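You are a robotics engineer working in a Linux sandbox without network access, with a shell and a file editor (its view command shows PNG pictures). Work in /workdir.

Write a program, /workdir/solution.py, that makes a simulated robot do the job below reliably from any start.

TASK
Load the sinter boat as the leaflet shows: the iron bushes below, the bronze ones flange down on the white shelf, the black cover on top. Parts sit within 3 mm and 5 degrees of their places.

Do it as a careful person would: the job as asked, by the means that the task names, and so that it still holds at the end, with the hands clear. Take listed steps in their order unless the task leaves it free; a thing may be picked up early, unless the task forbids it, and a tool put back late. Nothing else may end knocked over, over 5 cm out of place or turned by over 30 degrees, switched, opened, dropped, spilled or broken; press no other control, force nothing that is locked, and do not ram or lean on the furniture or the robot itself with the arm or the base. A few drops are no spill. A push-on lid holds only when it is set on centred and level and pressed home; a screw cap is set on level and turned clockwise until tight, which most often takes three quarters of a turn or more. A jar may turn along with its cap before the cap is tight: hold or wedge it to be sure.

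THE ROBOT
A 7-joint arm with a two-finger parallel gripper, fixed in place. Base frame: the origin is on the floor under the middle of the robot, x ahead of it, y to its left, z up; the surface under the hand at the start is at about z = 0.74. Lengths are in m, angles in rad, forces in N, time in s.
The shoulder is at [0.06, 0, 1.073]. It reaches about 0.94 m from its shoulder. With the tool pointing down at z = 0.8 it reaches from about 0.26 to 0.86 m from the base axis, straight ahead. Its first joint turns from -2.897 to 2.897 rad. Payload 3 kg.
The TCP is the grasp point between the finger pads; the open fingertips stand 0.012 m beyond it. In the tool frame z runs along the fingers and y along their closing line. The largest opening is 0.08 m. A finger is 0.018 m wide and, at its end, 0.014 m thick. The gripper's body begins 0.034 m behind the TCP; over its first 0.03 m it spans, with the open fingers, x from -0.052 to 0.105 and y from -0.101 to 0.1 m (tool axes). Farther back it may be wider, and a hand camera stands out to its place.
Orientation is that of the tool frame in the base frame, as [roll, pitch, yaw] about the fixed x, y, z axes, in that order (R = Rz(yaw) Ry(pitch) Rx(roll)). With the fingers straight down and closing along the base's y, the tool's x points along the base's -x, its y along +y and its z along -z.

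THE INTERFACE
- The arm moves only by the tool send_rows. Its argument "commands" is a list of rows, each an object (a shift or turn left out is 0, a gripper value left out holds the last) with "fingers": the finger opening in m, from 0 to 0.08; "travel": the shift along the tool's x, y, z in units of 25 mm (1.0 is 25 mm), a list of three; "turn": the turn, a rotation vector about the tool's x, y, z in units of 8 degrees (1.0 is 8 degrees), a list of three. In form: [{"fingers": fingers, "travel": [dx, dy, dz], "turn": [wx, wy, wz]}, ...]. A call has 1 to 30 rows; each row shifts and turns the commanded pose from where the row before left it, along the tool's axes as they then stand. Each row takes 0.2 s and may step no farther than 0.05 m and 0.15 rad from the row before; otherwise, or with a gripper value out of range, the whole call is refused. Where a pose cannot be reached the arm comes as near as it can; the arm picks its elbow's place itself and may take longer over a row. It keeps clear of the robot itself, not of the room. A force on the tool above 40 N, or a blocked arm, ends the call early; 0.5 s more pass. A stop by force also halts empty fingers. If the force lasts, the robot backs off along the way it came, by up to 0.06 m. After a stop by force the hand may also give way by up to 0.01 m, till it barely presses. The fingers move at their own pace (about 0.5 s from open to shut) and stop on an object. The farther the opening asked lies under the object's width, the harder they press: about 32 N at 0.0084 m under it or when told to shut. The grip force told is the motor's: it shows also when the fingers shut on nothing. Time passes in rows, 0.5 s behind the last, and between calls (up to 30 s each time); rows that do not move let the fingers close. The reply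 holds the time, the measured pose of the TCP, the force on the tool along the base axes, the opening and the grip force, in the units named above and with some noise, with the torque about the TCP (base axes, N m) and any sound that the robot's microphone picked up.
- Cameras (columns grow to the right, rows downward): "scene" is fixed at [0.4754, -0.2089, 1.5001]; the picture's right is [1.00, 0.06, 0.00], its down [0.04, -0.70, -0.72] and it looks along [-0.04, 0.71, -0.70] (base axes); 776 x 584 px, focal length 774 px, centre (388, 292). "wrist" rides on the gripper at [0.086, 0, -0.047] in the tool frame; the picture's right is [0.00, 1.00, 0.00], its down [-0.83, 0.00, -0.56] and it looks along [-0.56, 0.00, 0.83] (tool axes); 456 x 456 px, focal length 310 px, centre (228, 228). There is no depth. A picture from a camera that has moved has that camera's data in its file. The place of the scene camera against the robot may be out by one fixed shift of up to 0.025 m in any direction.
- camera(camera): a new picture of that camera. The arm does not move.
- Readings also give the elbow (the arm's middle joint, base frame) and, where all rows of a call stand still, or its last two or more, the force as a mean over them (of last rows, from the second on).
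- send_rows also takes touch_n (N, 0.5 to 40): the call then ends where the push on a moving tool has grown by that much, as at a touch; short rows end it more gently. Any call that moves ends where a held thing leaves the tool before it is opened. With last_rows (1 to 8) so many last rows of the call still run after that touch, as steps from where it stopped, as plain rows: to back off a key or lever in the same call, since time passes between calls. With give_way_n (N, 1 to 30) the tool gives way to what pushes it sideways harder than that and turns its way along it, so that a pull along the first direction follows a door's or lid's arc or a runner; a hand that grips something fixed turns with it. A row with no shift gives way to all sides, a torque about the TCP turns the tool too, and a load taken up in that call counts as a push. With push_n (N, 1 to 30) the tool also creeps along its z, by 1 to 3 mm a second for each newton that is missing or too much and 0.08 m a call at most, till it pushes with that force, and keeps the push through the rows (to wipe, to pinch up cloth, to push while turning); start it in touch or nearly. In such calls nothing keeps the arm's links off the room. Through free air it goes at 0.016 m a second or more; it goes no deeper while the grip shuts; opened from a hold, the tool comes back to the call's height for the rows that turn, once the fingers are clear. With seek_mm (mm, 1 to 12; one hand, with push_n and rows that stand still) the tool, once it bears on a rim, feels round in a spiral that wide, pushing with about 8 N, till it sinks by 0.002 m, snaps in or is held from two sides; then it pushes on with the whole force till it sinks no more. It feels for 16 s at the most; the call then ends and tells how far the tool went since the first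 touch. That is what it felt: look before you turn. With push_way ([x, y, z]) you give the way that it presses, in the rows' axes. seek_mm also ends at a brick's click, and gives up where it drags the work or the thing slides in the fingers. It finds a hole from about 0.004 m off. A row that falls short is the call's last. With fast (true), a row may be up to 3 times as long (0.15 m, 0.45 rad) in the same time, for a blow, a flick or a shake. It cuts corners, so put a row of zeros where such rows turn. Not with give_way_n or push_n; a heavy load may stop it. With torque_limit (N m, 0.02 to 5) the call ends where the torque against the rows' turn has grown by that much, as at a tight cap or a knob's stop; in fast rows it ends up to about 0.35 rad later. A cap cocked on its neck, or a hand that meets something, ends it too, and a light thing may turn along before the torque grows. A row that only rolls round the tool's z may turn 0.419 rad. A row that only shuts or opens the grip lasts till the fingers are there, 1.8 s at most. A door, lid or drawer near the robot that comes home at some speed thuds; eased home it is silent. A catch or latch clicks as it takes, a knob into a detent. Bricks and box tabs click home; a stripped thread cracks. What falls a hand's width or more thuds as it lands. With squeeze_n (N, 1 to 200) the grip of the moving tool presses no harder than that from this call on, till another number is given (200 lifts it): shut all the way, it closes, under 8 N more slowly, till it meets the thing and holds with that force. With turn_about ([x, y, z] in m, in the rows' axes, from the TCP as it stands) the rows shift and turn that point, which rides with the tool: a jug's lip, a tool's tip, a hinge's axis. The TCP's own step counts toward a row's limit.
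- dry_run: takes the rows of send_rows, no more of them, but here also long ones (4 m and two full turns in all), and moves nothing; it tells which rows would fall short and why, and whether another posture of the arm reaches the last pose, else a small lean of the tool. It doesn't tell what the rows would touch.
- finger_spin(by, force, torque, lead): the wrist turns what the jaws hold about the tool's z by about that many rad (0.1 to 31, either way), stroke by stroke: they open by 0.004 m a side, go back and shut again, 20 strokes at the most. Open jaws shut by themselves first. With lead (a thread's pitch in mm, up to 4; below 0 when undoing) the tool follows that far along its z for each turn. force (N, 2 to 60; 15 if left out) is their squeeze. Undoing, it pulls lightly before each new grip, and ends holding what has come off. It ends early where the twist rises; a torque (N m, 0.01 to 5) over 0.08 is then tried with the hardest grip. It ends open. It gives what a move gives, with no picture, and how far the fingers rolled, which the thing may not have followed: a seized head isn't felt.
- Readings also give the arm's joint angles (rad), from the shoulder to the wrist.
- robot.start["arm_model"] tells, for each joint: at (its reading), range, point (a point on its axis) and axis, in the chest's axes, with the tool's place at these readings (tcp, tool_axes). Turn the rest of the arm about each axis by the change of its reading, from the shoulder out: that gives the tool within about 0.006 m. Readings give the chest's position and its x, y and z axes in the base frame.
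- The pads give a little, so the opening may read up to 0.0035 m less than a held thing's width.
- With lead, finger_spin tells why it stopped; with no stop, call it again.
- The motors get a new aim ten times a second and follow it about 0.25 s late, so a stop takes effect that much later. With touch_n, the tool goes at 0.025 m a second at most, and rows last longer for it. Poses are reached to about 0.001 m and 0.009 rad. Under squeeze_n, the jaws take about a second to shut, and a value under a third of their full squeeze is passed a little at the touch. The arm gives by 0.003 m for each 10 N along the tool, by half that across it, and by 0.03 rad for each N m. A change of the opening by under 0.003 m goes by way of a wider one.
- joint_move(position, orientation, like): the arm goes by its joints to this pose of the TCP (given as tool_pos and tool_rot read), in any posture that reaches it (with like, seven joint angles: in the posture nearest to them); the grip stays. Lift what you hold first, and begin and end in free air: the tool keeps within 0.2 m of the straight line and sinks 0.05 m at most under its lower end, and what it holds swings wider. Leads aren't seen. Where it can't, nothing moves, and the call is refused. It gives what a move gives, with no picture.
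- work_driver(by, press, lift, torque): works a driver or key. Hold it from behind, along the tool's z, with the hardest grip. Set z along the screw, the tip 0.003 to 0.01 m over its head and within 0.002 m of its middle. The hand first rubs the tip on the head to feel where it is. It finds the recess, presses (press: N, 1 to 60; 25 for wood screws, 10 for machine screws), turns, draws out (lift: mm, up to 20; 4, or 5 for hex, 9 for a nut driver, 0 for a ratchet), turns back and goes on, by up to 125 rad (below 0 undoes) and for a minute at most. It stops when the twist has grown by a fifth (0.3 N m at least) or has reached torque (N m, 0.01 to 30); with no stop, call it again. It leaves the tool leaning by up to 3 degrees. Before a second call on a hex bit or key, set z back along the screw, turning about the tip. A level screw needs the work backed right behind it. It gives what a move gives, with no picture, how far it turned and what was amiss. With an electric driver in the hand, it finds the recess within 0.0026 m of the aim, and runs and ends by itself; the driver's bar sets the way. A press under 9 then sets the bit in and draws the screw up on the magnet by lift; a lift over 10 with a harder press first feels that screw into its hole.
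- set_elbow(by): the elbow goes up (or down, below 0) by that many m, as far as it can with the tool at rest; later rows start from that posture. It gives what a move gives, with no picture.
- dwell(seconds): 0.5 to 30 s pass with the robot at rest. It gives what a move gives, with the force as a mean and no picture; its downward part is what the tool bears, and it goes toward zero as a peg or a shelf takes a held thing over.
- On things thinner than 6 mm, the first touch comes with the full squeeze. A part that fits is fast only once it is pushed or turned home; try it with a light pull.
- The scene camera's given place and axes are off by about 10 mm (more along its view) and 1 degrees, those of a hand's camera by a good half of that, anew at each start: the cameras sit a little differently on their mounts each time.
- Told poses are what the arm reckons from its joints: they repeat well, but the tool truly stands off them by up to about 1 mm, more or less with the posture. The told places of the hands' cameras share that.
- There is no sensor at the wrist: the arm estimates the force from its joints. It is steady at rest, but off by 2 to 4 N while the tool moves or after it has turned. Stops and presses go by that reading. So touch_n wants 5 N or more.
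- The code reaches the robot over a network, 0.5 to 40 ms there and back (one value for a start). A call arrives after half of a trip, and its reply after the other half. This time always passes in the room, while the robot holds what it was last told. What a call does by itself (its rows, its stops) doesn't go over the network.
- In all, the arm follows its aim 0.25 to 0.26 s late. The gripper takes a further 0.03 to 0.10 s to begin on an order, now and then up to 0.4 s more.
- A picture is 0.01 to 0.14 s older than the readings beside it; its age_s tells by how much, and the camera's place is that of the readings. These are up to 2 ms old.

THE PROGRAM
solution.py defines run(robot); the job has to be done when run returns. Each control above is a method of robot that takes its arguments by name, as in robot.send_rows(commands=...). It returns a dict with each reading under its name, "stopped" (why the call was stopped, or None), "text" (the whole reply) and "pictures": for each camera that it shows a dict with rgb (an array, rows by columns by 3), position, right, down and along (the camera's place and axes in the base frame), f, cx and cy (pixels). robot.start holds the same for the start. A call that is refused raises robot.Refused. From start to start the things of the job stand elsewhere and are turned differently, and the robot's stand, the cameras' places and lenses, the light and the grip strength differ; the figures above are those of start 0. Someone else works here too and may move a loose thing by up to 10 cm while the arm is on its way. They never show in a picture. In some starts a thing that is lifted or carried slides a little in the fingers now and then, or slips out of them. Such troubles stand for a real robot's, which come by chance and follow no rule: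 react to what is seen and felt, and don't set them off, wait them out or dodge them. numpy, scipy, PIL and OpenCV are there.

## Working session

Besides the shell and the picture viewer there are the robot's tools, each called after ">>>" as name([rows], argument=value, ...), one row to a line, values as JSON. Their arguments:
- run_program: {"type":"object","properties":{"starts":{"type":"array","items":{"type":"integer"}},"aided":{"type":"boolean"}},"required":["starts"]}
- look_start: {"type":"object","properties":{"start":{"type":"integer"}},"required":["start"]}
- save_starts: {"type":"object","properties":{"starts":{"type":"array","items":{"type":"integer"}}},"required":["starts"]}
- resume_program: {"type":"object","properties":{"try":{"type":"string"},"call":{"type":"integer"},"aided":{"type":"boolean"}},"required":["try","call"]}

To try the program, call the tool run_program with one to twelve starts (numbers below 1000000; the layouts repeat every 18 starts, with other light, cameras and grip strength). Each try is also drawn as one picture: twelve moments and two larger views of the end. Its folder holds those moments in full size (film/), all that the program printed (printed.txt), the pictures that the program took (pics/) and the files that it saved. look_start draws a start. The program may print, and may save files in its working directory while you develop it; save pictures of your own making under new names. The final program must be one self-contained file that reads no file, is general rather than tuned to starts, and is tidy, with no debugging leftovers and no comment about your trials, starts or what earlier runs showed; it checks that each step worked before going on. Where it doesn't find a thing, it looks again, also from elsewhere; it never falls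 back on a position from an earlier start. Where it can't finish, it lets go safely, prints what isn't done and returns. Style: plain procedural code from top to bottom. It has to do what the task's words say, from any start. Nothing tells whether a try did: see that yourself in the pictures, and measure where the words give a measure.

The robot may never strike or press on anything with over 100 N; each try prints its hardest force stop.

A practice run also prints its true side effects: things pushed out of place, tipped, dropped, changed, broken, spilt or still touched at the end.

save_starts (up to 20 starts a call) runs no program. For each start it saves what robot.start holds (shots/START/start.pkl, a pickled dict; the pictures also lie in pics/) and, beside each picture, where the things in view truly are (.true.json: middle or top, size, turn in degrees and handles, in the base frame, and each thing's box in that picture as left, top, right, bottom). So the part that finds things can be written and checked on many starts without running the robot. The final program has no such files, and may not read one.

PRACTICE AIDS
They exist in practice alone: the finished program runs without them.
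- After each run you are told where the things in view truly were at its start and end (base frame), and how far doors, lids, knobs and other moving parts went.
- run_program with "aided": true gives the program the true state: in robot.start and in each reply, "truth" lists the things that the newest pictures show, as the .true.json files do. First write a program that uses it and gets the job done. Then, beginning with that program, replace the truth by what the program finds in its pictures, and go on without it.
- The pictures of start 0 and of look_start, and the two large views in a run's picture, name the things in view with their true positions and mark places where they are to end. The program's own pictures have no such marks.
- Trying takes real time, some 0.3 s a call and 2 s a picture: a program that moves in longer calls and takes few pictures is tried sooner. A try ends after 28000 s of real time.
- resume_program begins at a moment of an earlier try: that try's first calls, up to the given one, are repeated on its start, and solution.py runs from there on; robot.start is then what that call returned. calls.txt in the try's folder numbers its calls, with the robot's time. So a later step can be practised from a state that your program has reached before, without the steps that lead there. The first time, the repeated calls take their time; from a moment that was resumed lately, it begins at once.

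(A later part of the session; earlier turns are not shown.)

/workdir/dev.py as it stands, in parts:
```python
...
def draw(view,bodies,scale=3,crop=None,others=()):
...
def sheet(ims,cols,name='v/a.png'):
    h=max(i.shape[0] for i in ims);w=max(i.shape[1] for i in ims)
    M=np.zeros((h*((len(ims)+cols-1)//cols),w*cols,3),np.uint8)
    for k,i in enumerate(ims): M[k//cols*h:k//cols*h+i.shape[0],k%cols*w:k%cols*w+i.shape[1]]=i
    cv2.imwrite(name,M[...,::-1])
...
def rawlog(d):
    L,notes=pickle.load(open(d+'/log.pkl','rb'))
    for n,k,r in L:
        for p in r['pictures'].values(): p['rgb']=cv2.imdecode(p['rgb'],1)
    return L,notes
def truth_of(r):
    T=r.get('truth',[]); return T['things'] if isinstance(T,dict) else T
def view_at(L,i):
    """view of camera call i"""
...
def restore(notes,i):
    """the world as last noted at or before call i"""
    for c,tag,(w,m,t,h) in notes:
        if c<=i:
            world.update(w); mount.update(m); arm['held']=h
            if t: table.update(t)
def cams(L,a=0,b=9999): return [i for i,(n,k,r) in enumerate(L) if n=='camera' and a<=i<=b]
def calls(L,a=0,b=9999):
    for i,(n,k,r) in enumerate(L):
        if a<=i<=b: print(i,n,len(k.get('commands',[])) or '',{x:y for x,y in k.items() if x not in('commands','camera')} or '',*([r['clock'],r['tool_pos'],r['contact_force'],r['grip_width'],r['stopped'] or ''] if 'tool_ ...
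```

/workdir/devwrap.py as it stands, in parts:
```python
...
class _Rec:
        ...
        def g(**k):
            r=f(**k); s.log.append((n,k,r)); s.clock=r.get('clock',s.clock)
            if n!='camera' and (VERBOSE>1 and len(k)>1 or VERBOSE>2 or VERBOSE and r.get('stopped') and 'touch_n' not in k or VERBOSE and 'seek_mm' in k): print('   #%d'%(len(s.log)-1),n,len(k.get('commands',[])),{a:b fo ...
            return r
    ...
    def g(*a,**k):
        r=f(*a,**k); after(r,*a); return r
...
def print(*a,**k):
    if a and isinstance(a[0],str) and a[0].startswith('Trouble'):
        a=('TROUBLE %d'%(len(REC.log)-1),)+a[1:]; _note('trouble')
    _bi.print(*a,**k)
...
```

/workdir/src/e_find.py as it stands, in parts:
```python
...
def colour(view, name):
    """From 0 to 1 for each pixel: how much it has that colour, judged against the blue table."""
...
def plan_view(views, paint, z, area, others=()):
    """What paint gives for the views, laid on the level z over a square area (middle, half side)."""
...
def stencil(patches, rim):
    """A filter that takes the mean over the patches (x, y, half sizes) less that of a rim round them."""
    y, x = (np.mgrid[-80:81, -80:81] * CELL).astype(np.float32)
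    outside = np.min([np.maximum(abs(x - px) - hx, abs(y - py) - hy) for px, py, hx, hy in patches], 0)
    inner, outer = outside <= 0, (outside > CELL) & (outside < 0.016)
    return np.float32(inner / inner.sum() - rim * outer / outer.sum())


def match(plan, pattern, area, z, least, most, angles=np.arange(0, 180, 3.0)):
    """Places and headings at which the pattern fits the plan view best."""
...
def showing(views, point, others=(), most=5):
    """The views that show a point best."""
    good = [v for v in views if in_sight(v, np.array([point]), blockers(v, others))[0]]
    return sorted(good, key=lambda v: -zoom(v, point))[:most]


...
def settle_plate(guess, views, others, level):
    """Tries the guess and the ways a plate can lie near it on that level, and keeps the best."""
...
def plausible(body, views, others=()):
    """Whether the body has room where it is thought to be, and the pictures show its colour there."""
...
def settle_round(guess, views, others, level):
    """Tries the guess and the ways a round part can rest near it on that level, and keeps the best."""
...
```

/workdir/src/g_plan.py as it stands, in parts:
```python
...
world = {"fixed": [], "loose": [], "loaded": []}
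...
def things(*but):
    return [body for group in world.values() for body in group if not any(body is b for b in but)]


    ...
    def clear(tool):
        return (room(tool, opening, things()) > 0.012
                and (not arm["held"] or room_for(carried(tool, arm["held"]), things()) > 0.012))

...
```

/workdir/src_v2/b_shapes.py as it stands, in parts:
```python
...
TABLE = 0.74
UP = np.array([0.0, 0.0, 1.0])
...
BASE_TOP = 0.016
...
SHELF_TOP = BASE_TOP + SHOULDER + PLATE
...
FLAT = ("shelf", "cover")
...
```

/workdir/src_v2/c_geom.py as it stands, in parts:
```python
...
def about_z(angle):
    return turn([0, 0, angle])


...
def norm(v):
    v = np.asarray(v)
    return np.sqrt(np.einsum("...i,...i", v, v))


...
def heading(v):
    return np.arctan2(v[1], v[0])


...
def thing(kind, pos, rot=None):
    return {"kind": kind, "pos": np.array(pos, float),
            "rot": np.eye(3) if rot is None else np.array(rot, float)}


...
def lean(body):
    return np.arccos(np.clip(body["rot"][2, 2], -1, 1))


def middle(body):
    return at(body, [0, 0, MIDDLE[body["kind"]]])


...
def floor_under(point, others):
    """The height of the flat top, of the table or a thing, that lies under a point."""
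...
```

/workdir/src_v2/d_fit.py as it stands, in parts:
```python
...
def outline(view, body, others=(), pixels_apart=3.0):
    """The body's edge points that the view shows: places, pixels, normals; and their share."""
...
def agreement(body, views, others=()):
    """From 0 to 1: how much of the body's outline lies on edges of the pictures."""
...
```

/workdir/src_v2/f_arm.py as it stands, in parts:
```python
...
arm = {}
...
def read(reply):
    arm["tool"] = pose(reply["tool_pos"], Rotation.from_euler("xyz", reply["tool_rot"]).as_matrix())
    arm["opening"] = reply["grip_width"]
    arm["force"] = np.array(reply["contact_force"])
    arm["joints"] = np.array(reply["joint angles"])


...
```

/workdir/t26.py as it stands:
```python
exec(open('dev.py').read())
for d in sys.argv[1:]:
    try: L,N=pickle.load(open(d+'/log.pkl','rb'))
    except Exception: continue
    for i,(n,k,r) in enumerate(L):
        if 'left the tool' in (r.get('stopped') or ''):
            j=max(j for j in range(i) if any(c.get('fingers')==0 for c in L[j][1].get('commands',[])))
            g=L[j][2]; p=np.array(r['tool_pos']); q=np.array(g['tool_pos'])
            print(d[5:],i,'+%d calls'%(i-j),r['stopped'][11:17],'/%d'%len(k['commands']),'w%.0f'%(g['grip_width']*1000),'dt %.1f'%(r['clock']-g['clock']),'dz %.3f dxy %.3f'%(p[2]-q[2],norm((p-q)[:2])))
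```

```bash
cd /workdir && cut -c1-170 runs/024_start215/out.txt | sed -n 1,45p
```

```text
#38 t68 found le0.87 sh0.76 co0.85 tr0.80 re0.80 pr0.84 pr0.80 pr0.78 pr0.77 br0.75 br0.75 br0.64 ir0.77 ir0.75 ir0.69 mount [ 1.  -0.9 -1.9]
#45 t114 iron (0.637 0.349 0.740) lean 0 s0.77 | cost 0.0 spin 1.6 tilt 0 open 39/23.5
   seat [0.307 0.074 0.295] calls 3
   seen [ 0.472  0.227 -0.001] 0.0 0.70
TROUBLE 57 the iron is not where it was
   missing []
#73 t173 iron (0.851 0.060 0.740) lean 0 s0.75 | cost 0.3 spin 2.4 tilt 7 open 39/23.5
   seat [ 0.518 -0.001  0.287] calls 3
   seen [ 0.3    0.101 -0.001] 0.0 0.70
#88 t200 iron (0.849 -0.072 0.740) lean 0 s0.76 | cost 0.3 spin 0.8 tilt -8 open 39/23.0
   DROP iron row 10/18 [ 0.76  -0.112  0.821]
TROUBLE 90 a move stopped: self-made drop
   missing []
#105 t238 iron (0.801 -0.091 0.740) lean 0 s0.75 | cost 0.0 spin 2.1 tilt 0 open 39/23.0
   seat [ 0.643 -0.401  0.093] calls 3
   seen [ 0.497  0.259 -0.   ] 0.0 0.75
#120 t265 prop (0.568 -0.082 0.740) lean 0 s0.78 | cost 0.0 spin 1.6 tilt 0 open 37/21.0
   DROP prop row 5/15 [ 0.587 -0.072  0.828]
TROUBLE 122 a move stopped: self-made drop
   missing []
#137 t301 prop (0.636 -0.243 0.740) lean 0 s0.77 | cost 0.0 spin 1.6 tilt 0 open 37/21.0
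   seat [0.12  0.179 0.176] calls 4
   seen [ 0.457 -0.021 -0.003] 0.0 0.78
#153 t329 prop (0.567 -0.082 0.740) lean 0 s0.79 | cost 0.0 spin 1.6 tilt 0 open 37/21.0
   seat [ 0.227 -0.102 -0.014] calls 3
   seen [ 0.557 -0.543 -0.002] 0.0 0.78
#174 t365 shelf (0.692 -0.441 0.754) lean 0 s0.74 | cost 0.4 spin 2.5 tilt 0 open 69/53.8
   DROP shelf row 10/25 [ 0.715 -0.325  0.853]
TROUBLE 176 a move stopped: self-made drop
   missing ['rest']
TROUBLE 196 the hand touched something on its way down
   missing ['rest']
TROUBLE 216 the hand touched something on its way down
   missing ['rest']
TROUBLE 236 the hand touched something on its way down
   missing ['rest']
TROUBLE 256 the hand touched something on its way down
   missing ['rest']
TROUBLE 276 the hand touched something on its way down
   missing ['rest']
TROUBLE 296 the hand touched something on its way down
   missing ['rest']
TROUBLE 316 the hand touched something on its way down
   missing ['rest']
TROUBLE 336 the hand touched something on its way down
```

```bash
cd /workdir && python3 - <<'E'
exec(open('dev.py').read())
L,N=rawlog('runs/024_start215'); calls(L,178,218)
for i in cams(L,170,240):
    for t in truth_of(L[i][2]):
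        if t['name'] in('ceramic shelf','graphite cover','plate rest'): print(i,t['name'][-5:],t['centre'],t.get('turn'),end=' | ')
    print()
E
```

```text
178 send_rows 3  372.5 [0.7153, -0.3254, 0.909] [0.7, 1.4, -0.2] 0.0101 
179 send_rows 11  375.6 [0.7113, -0.3107, 0.9913] [1.6, 0.1, 1.0] 0.0798 
180 camera  
181 send_rows 13  378.9 [0.701, -0.4115, 0.9736] [1.3, 0.6, 0.4] 0.0798 
182 camera  
183 send_rows 18  383.1 [0.6851, -0.335, 0.9891] [0.5, 1.4, 0.7] 0.0798 
184 camera  
185 send_rows 18  389.0 [0.7037, -0.0554, 0.9369] [0.4, 2.0, 2.1] 0.0798 
186 camera  
187 send_rows 11  391.9 [0.7009, 0.0523, 0.8748] [2.3, 1.1, 1.7] 0.0798 
188 camera  
189 send_rows 11  394.7 [0.7011, -0.1242, 0.8742] [1.7, 1.1, 0.1] 0.0798 
190 camera  
191 send_rows 17  398.9 [0.7078, -0.3614, 0.9396] [0.1, 0.5, 1.6] 0.0798 
192 camera  
193 send_rows 12  402.3 [0.7158, -0.3842, 0.8149] [0.8, 0.9, 0.2] 0.0689 
194 camera  
195 send_rows 7  404.8 [0.7151, -0.3847, 0.8151] [1.4, 0.4, 0.1] 0.0689 
196 send_rows 23 {'touch_n': 7.0} 409.2 [0.7154, -0.385, 0.7737] [-1.4, 2.4, 1.8] 0.0689 stopped in row 20: the force on the tool changed by as much as was asked; the commanded pose now lies on the row's line, as far along as the tool got
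197 send_rows 2  410.4 [0.7154, -0.385, 0.7737] [-1.2, 2.2, 1.2] 0.0787 
198 send_rows 3  411.5 [0.7156, -0.385, 0.8283] [-0.1, 1.2, 0.3] 0.0787 
199 send_rows 14  414.8 [0.7105, -0.3709, 0.9909] [-0.6, 1.1, 0.4] 0.0787 
200 camera  
201 send_rows 16  418.6 [0.6746, -0.4621, 0.9737] [-0.9, -0.5, 1.4] 0.0787 
202 camera  
203 send_rows 15  422.3 [0.6872, -0.3975, 0.9891] [-1.0, 0.8, 0.2] 0.0787 
204 camera  
205 send_rows 18  427.7 [0.7037, -0.0552, 0.9366] [-1.3, 1.0, 1.9] 0.0787 
206 camera  
207 send_rows 11  430.6 [0.7005, 0.0523, 0.8742] [0.7, 0.1, 0.6] 0.0787 
208 camera  
209 send_rows 11  433.4 [0.7006, -0.1239, 0.874] [0.1, 0.5, 0.4] 0.0787 
210 camera  
211 send_rows 17  437.5 [0.7074, -0.3612, 0.9395] [-0.2, 1.5, 0.5] 0.0787 
212 camera  
213 send_rows 12  440.9 [0.7157, -0.3846, 0.815] [-0.3, 0.9, -0.1] 0.0689 
214 camera  
215 send_rows 7  443.5 [0.7152, -0.3847, 0.8145] [0.0, 0.6, -0.3] 0.0689 
216 send_rows 23 {'touch_n': 7.0} 448.1 [0.7153, -0.3845, 0.774] [-1.2, 0.4, 0.8] 0.0689 stopped in row 21: the force on the tool changed by as much as was asked; the commanded pose now lies on the row's line, as far along as the tool got
217 send_rows 2  449.2 [0.7153, -0.3844, 0.774] [-0.4, 0.1, -0.6] 0.0787 
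218 send_rows 3  450.4 [0.7152, -0.3843, 0.8285] [-0.2, 0.2, 1.0] 0.0787 
171 shelf [0.692, -0.44, 0.764] None | 171 cover [0.771, -0.384, 0.758] None | 171  rest [0.729, -0.399, 0.747] None | 
180 shelf [0.715, -0.384, 0.764] None | 180 cover [0.773, -0.382, 0.758] None | 180  rest [0.734, -0.395, 0.747] None | 
182 shelf [0.715, -0.384, 0.764] None | 182 cover [0.773, -0.382, 0.758] None | 182  rest [0.734, -0.395, 0.747] None | 
184 shelf [0.715, -0.384, 0.764] None | 184 cover [0.773, -0.382, 0.758] None | 184  rest [0.734, -0.395, 0.747] None | 
186 shelf [0.715, -0.384, 0.764] None | 186 cover [0.773, -0.382, 0.758] None | 186  rest [0.734, -0.395, 0.747] None | 
188 shelf [0.715, -0.384, 0.764] None | 188 cover [0.773, -0.382, 0.758] None | 
190 shelf [0.715, -0.384, 0.764] None | 190 cover [0.773, -0.382, 0.758] None | 190  rest [0.734, -0.395, 0.747] None | 
192 shelf [0.715, -0.384, 0.764] None | 192 cover [0.773, -0.382, 0.758] None | 192  rest [0.734, -0.395, 0.747] None | 
194 shelf [0.715, -0.384, 0.764] None | 194 cover [0.773, -0.382, 0.758] None | 194  rest [0.734, -0.395, 0.747] None | 
200 shelf [0.715, -0.384, 0.764] None | 200 cover [0.774, -0.382, 0.758] None | 200  rest [0.734, -0.395, 0.747] None | 
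202 shelf [0.715, -0.384, 0.764] None | 202 cover [0.774, -0.382, 0.758] None | 202  rest [0.734, -0.395, 0.747] None | 
204 shelf [0.715, -0.384, 0.764] None | 204 cover [0.774, -0.382, 0.758] None | 204  rest [0.734, -0.395, 0.747] None | 
206 shelf [0.715, -0.384, 0.764] None | 206 cover [0.774, -0.382, 0.758] None | 206  rest [0.734, -0.395, 0.747] None | 
208 shelf [0.715, -0.384, 0.764] None | 208 cover [0.774, -0.382, 0.758] None | 
210 shelf [0.715, -0.384, 0.764] None | 210 cover [0.774, -0.382, 0.758] None | 210  rest [0.734, -0.395, 0.747] None | 
212 shelf [0.715, -0.384, 0.764] None | 212 cover [0.774, -0.382, 0.758] None | 212  rest [0.734, -0.395, 0.747] None | 
214 shelf [0.715, -0.384, 0.764] None | 214 cover [0.774, -0.382, 0.758] None | 214  rest [0.734, -0.395, 0.747] None | 
220 shelf [0.717, -0.384, 0.764] None | 220 cover [0.776, -0.382, 0.758] None | 220  rest [0.736, -0.396, 0.747] None | 
222 shelf [0.717, -0.384, 0.764] None | 222 cover [0.776, -0.382, 0.758] None | 222  rest [0.736, -0.396, 0.747] None | 
224 shelf [0.717, -0.384, 0.764] None | 224 cover [0.776, -0.382, 0.758] None | 224  rest [0.736, -0.396, 0.747] None | 
226 shelf [0.717, -0.384, 0.764] None | 226 cover [0.776, -0.382, 0.758] None | 226  rest [0.736, -0.396, 0.747] None | 
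228 shelf [0.717, -0.384, 0.764] None | 228 cover [0.776, -0.382, 0.758] None | 
230 shelf [0.717, -0.384, 0.764] None | 230 cover [0.776, -0.382, 0.758] None | 230  rest [0.736, -0.396, 0.747] None | 
232 shelf [0.717, -0.384, 0.764] None | 232 cover [0.776, -0.382, 0.758] None | 232  rest [0.736, -0.396, 0.747] None | 
234 shelf [0.717, -0.384, 0.764] None | 234 cover [0.776, -0.382, 0.758] None | 234  rest [0.736, -0.396, 0.747] None | 
240 shelf [0.718, -0.384, 0.764] None | 240 cover [0.776, -0.382, 0.758] None | 240  rest [0.737, -0.396, 0.747] None | 
```

```bash
cd /workdir && python3 - <<'E'
exec(open('dev.py').read())
L,N=rawlog('runs/024_start215'); restore(N,197)
for b in things():
    if b['kind'] in FLAT+('rest',): print(b['kind'],b['pos'],np.degrees(heading(b['rot'][:,0])),np.degrees(lean(b)),b.get('score'))
print([t for t in truth_of(L[194][2]) if t['name'] in('ceramic shelf','graphite cover','plate rest')])
ims=[draw(view_at(L,i),[b for b in things() if b['kind'] in FLAT],1) for i in (180,192,194)]
sheet(ims,3)
E
```

```text
cover [ 0.7731 -0.3828  0.7534] 107.52266331325396 2.700131263722627 0.722820036736903
shelf [ 0.7151 -0.3846  0.7536] 108.31699124229404 0.19271581129439092 0.7590822498733122
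[{'name': 'ceramic shelf', 'centre': [0.715, -0.384, 0.764], 'size': [0.21, 0.054, 0.02], 'yaw': -72.0, 'tilt': 0, 'foot_top_z': [0.754, 0.774]}, {'name': 'graphite cover', 'centre': [0.773, -0.382, 0.758], 'size': [0.21, 0.054, 0.008], 'yaw': -73.0, 'tilt': 0, 'foot_top_z': [0.754, 0.762]}, {'name': 'plate rest', 'centre': [0.734, -0.395, 0.747], 'size': [0.122, 0.15, 0.014], 'yaw': -71.0, 'tilt': 0, 'foot_top_z': [0.74, 0.754]}]
```

View /workdir/v/a.png

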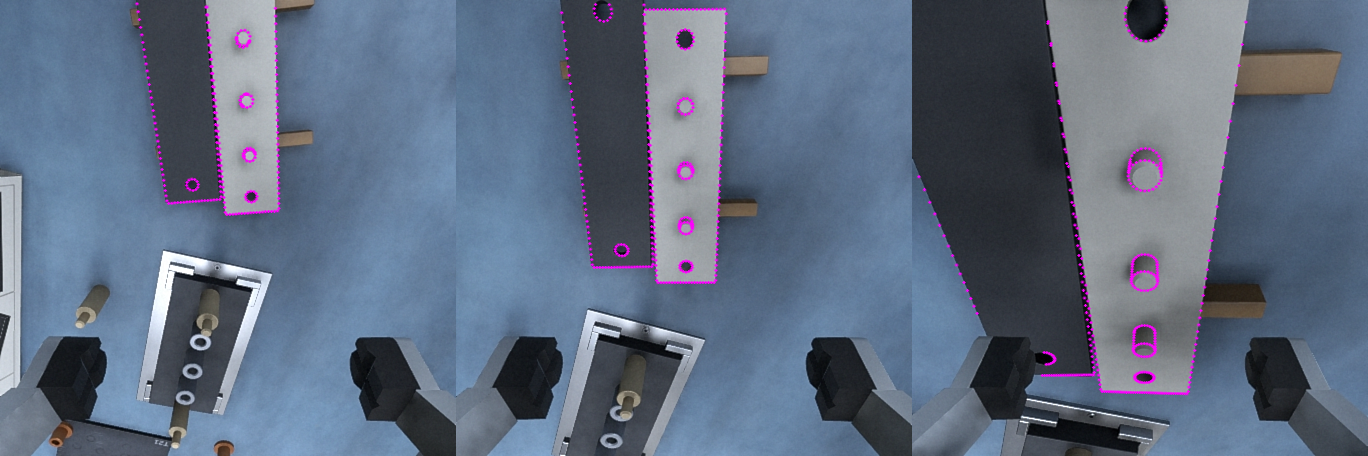

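```bash
cd /workdir && cut -c1-150 runs/024_start205/out.txt | grep -v "seat\|seen" | sed -n '8,40p'; echo; cut -c1-150 runs/024_start212/out.txt | grep -v "seat\|seen" | sed -n '6,42p'; python3 t26.py runs/0[12]* 2>/dev/null | tail -12
```

```text
   missing []
#75 t203 iron (0.578 -0.069 0.759) lean 0 s0.76 | cost 0.0 spin 1.8 tilt 0 open 39/23.2
   grip [0.001 0.002 0.4  ] 0.0
#90 t231 iron (0.743 -0.017 0.738) lean 3 s0.59 | cost 0.2 spin 0.8 tilt 0 open 39/23.2
#108 t268 iron (0.763 0.031 0.752) lean 88 s0.57 | cost 3.6 spin -0.1 tilt 64 open 39/22.7
#125 t308 prop (0.726 -0.196 0.740) lean 0 s0.73 | cost 0.0 spin 1.6 tilt 0 open 37/21.1
#140 t335 prop (0.418 -0.253 0.740) lean 0 s0.77 | cost 0.0 spin 1.6 tilt 0 open 37/21.4
#163 t413 shelf (0.543 -0.432 0.750) lean 22 s0.72 | cost 4.7 spin 0.3 tilt 0 open 79/53.8 DETOUR
#180 t452 shelf (0.492 -0.567 0.740) lean 0 s0.71 | cost 0.5 spin 0.0 tilt 0 open 69/53.8
   DROP shelf row 6/31 [ 0.492 -0.568  0.859]
TROUBLE 182 a move stopped: self-made drop
   missing []
#204 t502 shelf (0.491 -0.567 0.740) lean 0 s0.71 | cost 0.5 spin 0.0 tilt 0 open 69/53.8
   DROP shelf row 30/31 [ 0.599 -0.135  0.858]
TROUBLE 207 a move stopped: self-made drop
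   closer #219 iron [0.643, -0.052, 0.775] 0.32>0.00
   closer #223 iron [0.643, -0.05, 0.77] 0.30>0.00
   closer #227 iron [0.647, 0.0, 0.751] 0.30>0.00
   closer #231 iron [0.643, -0.224, 0.77] 0.27>0.00
   missing ['shelf', 'prop', 'iron']
   closer #241 iron [0.568, 0.044, 0.755] 0.25>0.00
   closer #245 iron [0.64, -0.223, 0.777] 0.28>0.00
   closer #249 iron [0.638, -0.051, 0.771] 0.26>0.00
   closer #253 iron [0.638, -0.043, 0.772] 0.26>0.42
   missing ['shelf', 'prop', 'iron']
   closer #284 iron [0.553, -0.228, 0.768] 0.26>0.00
   closer #288 iron [0.708, 0.035, 0.752] 0.27>0.00
   closer #292 iron [0.723, -0.317, 0.77] 0.27>0.00
   closer #296 iron [0.561, 0.047, 0.754] 0.27>0.00
   closer #326 iron [0.558, -0.04, 0.769] 0.35>0.43
   closer #330 iron [0.582, -0.156, 0.772] 0.28>0.00
   closer #330 iron [0.934, 0.401, 0.757] 0.34>0.00
   closer #334 iron [0.582, -0.11, 0.771] 0.26>0.00

   missing []
#66 t172 iron (0.637 0.138 0.759) lean 0 s0.74 | cost 0.0 spin 1.3 tilt 0 open 39/23.0
#81 t198 iron (0.716 0.362 0.746) lean 0 s0.70 | cost 0.0 spin 1.6 tilt 0 open 39/23.0
   DROP iron row 17/20 [0.651 0.112 0.821]
TROUBLE 83 a move stopped: self-made drop
   missing []
#98 t242 iron (0.666 0.146 0.759) lean 0 s0.73 | cost 0.0 spin 1.8 tilt 0 open 39/23.4
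#113 t273 iron (0.804 0.397 0.746) lean 0 s0.78 | cost 1.0 spin 0.3 tilt -24 open 39/23.0
#128 t304 prop (0.533 0.095 0.740) lean 0 s0.78 | cost 0.0 spin 1.6 tilt 0 open 37/21.1
   DROP prop row 4/14 [0.533 0.095 0.828]
TROUBLE 130 a move stopped: self-made drop
   missing []
#145 t341 prop (0.534 0.095 0.740) lean 0 s0.81 | cost 0.0 spin 1.6 tilt 0 open 37/21.1
#160 t368 prop (0.538 -0.061 0.740) lean 0 s0.75 | cost 0.0 spin 1.6 tilt 0 open 37/21.5
   DROP prop row 9/13 [ 0.651 -0.022  0.827]
TROUBLE 162 a move stopped: self-made drop
   missing []
#177 t409 prop (0.497 -0.331 0.740) lean 0 s0.81 | cost 0.0 spin 1.6 tilt 0 open 37/21.1
#198 t446 shelf (0.615 -0.267 0.754) lean 0 s0.75 | cost 0.3 spin 2.4 tilt 0 open 69/53.8
   DROP shelf row 15/23 [ 0.66  -0.029  0.851]
TROUBLE 200 a move stopped: self-made drop
   missing ['shelf', 'prop', 'iron']
   closer #218 prop [0.651, -0.022, 0.787] 0.37>0.00
   closer #222 prop [0.552, -0.059, 0.753] 0.29>0.73
   missing ['shelf', 'prop']
#256 t638 prop (0.807 -0.119 0.740) lean 0 s0.79 | cost 0.0 spin 0.8 tilt 0 open 37/21.5
#305 t731 shelf (0.600 -0.116 0.762) lean 0 s0.76 | cost 0.3 spin 2.5 tilt 0 open 69/53.8
   grip [ 0.494 -0.106 -0.038] 0.5
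TROUBLE 319 the prop is not where it was
   missing ['prop']
   closer #337 prop [0.622, 0.004, 0.772] 0.53>0.65
   missing []
TROUBLE 341 the prop is not where it was
   missing ['prop']
   closer #359 prop [0.622, 0.004, 0.772] 0.54>0.65
   missing []
TROUBLE 363 the prop is not where it was
019_start109 100 +1 calls row 8: /11 w21 dt 2.1 dz 0.053 dxy 0.087
019_start116 103 +1 calls row 7: /10 w21 dt 1.9 dz 0.057 dxy 0.054
019_start120 144 +1 calls row 15 /19 w19 dt 3.4 dz 0.109 dxy 0.238
019_start122 61 +1 calls row 9: /14 w23 dt 2.2 dz 0.058 dxy 0.113
020_start161 99 +1 calls row 8: /18 w23 dt 2.1 dz 0.062 dxy 0.013
020_start161 223 +1 calls row 8: /11 w21 dt 2.1 dz 0.054 dxy 0.056
022_start154 44 +1 calls row 13 /30 w19 dt 3.3 dz 0.040 dxy 0.152
024_start200 197 +1 calls row 7: /19 w21 dt 2.0 dz 0.076 dxy 0.009
024_start200 326 +1 calls row 7: /24 w21 dt 2.0 dz 0.105 dxy 0.001
024_start208 108 +1 calls row 9: /16 w21 dt 2.3 dz 0.077 dxy 0.046
024_start208 139 +1 calls row 8: /17 w21 dt 2.1 dz 0.055 dxy 0.028
024_start208 262 +1 calls row 13 /30 w31 dt 4.8 dz 0.035 dxy 0.087
```

```bash
cd /workdir && python3 t26.py runs/0* 2>/dev/null | awk '{print $(NF-6)}' | sort | uniq -c; python3 - <<'E'
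exec(open('dev.py').read())
ims=[]
for d,I in (('runs/024_start205',(211,213,215)),('runs/024_start212',(204,206,208))):
    L,N=rawlog(d); C=cams(L,I[0]-2,I[0]+8)[:3]; print(C)
    arm.clear()
    ims+=[draw(view_at(L,i),[],1) for i in C]
    for t in truth_of(L[C[1]][2]):
        if t['name'] in('ceramic shelf','ceramic prop'): print(t['name'][-5:],t['centre'],t['yaw'],t['tilt'],end='|')
    print()
sheet(ims,3)
E
```

```text
      7 w19
      8 w21
      4 w23
      1 w24
      1 w31
      1 w54
[211, 213, 215]
 prop [0.712, -0.083, 0.77] -130.0 0| prop [0.599, -0.224, 0.79] 22.0 0| prop [0.679, -0.587, 0.77] -131.0 0| prop [0.6, -0.047, 0.79] 143.0 0|shelf [0.6, -0.135, 0.814] -90.0 0|
[204, 206, 208]
 prop [0.65, -0.022, 0.79] 108.0 0| prop [0.651, 0.152, 0.79] 140.0 0| prop [0.806, -0.119, 0.77] 125.0 0| prop [0.546, -0.06, 0.751] 96.0 90|shelf [0.655, -0.105, 0.805] -79.0 18|
```

View /workdir/v/a.png

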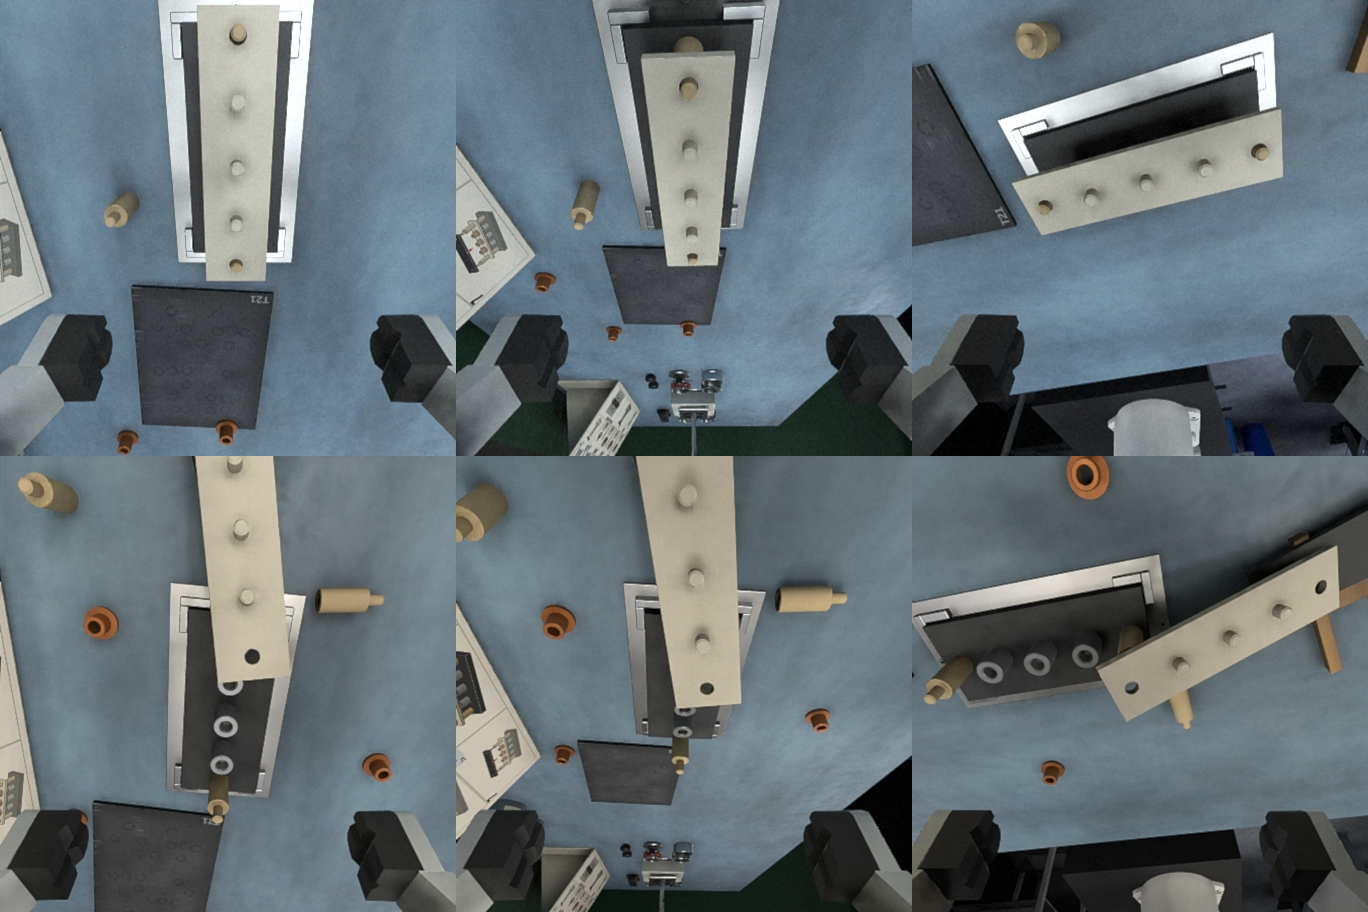

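```bash
cd /workdir && cat > t31.py <<'E'
exec(open('dev.py').read())
for d,I,c0 in (('runs/024_start205',(211,213,215),207),('runs/024_start212',(204,206,208),200)):
    L,N=rawlog(d); arm.clear(); V=[view_at(L,i) for i in I]; restore(N,c0); arm['held']=None
    boat=world['fixed'][0]
    print([ (b['kind'],b['pos'].round(3).tolist()) for b in world['loaded']])
    for lev in (TABLE,boat['pos'][2]+BASE_TOP,boat['pos'][2]+SHELF_TOP):
        area=(boat['pos'],0.26 if lev==TABLE else 0.18)
        plan=plan_view(V,lambda v:colour(v,'white'),lev+0.016,area,things())
        pattern=stencil([(0,0,0.105,0.027)],0.7)
        M=match(plan,pattern,area,lev,0.05,4)
        print(lev,plan.max(),[(p.round(3).tolist(),round(np.degrees(a))) for p,a in M])
        for p,a in M[:2]:
            b=thing('shelf',p,about_z(a)); near=showing(V,p+0.03*UP,things())
            if near:
                b=settle_plate(b,near,things(),lev); print('   ',b['pos'],np.degrees(lean(b)),b['score'],plausible(b,V,things()))
    v=V[0]; colour(v,'white'); w,g,l=v['shades']; print('shelf px',[(round(float(w[y,x]),2),round(float(g[y,x]),2),round(float(l[y,x]),2)) for y,x in ((130,220),(70,255),(195,255))])
E
python3 t31.py
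```

```text
[('iron', [0.599, -0.135, 0.76]), ('iron', [0.599, -0.09, 0.76]), ('iron', [0.598, -0.182, 0.76]), ('prop', [0.598, -0.048, 0.76]), ('prop', [0.599, -0.223, 0.76])]
0.74 0.99154085 [([0.636, -0.149, 0.74], 90), ([0.564, -0.152, 0.74], 90), ([0.648, -0.092, 0.74], 105), ([0.552, -0.092, 0.74], 75)]
    [ 0.6364 -0.1534  0.7365] 1.0068591016778474 0.7875466982851559 False
    [ 0.5633 -0.1544  0.7432] 6.9422133839078555 0.3744475541725674 False
0.76 0.9923793 [([0.566, -0.15, 0.76], 93), ([0.638, -0.156, 0.76], 90)]
    [ 0.5817 -0.141   0.774 ] 22.122663549138377 0.19626078737888936 True
    [ 0.6301 -0.1428  0.7688] 14.169947771179052 0.19212432022140927 True
0.812 0.99264705 [([0.608, -0.141, 0.812], 93), ([0.677, -0.078, 0.812], 174), ([0.767, -0.108, 0.812], 90)]
    [ 0.5999 -0.1356  0.8061] 1.0908716207073577 0.478984077906356 True
    [ 0.6771 -0.0743  0.8079] 5.235859902809675 0.14784622188656424 False
shelf px [(0.37, -0.0, 0.44), (0.37, 0.01, 0.57), (0.38, -0.0, 0.54)]
[('iron', [0.651, 0.066, 0.76]), ('iron', [0.651, 0.112, 0.76]), ('iron', [0.652, 0.02, 0.76]), ('prop', [0.651, 0.154, 0.76]), ('prop', [0.651, -0.022, 0.76])]
0.74 0.9915603 [([0.622, -0.053, 0.74], 120), ([0.676, -0.053, 0.74], 60), ([0.697, 0.04, 0.74], 90), ([0.868, 0.085, 0.74], 102)]
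    [ 0.6117 -0.067   0.7538] 28.76240101683595 0.08368268252645936 True
    [ 0.6764 -0.0649  0.7388] 3.058859527494899 0.0698664015364263 True
0.76 0.99244195 [([0.624, -0.03, 0.76], 114), ([0.684, -0.024, 0.76], 66)]
    [ 0.6309 -0.0262  0.7927] 15.478361363658276 0.10589122042736501 True
    [ 0.6801 -0.0212  0.7915] 17.384027270151826 0.07949526471381659 False
0.812 0.99264705 [([0.639, -0.018, 0.812], 102), ([0.819, 0.03, 0.812], 99)]
    [ 0.6386 -0.0197  0.8112] 2.0119056872650605 0.1863625151517534 True
    [0.832  0.0516 0.8396] 22.78095335214328 0.2799991791650035 True
shelf px [(0.38, 0.0, 0.46), (0.38, 0.0, 0.46), (0.39, -0.01, -0.76)]
```

```bash
cd /workdir && python3 - <<'E'
exec(open('dev.py').read())
L,N=rawlog('runs/024_start212'); restore(N,340)
P=[b for b in world['loose'] if b['kind']=='prop']
for b in P: print(b['pos'],middle(b),np.degrees(lean(b)),b['score'])
C=cams(L,333,341); print(C)
print([(t['centre'],t['yaw'],t['tilt']) for t in truth_of(L[C[0]][2]) if t['name']=='ceramic prop'])
p=min(P,key=lambda b:norm(middle(b)-[0.62,0,0.77]))
V=[view_at(L,i) for i in C]
sheet([draw(v,[p],2,(middle(p),170),things(p)) for v in V],4)
o=things(p)
b=settle_round(p,V[2:4],o,floor_under(middle(p),o)); print(middle(b),np.degrees(lean(b)),b['score'],[agreement(b,[v],o) for v in V],[outline(v,b,o)[3] for v in V],plausible(b,V[2:4],o))
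E
```

```text
[ 0.5743 -0.0585  0.7519] [ 0.5494 -0.0595  0.7519] 90.01825249902663 0.6480145102284411
[ 0.6458 -0.0047  0.7723] [0.6223 0.0038 0.7719] 90.97906428040905 0.6486704227338661
[333, 335, 337, 339, 341]
[([0.617, 0.006, 0.771], -109.0, 91), ([0.651, 0.153, 0.79], 140.0, 0), ([0.651, -0.023, 0.79], 179.0, 0), ([0.544, -0.06, 0.751], 93.0, 90)]
[0.6223 0.0038 0.7718] 90.76806188826575 0.6270615618026151 [np.float64(0.48960860519720334), np.float64(0.6069000249085598), np.float64(0.6060885810325357), np.float64(0.5675744051523588), 0.0] [np.float64(0.32432432432432434), np.float64(0.5078125), np.float64(0.4375), np.float64(0.424), np.float64(0.0)] True
```

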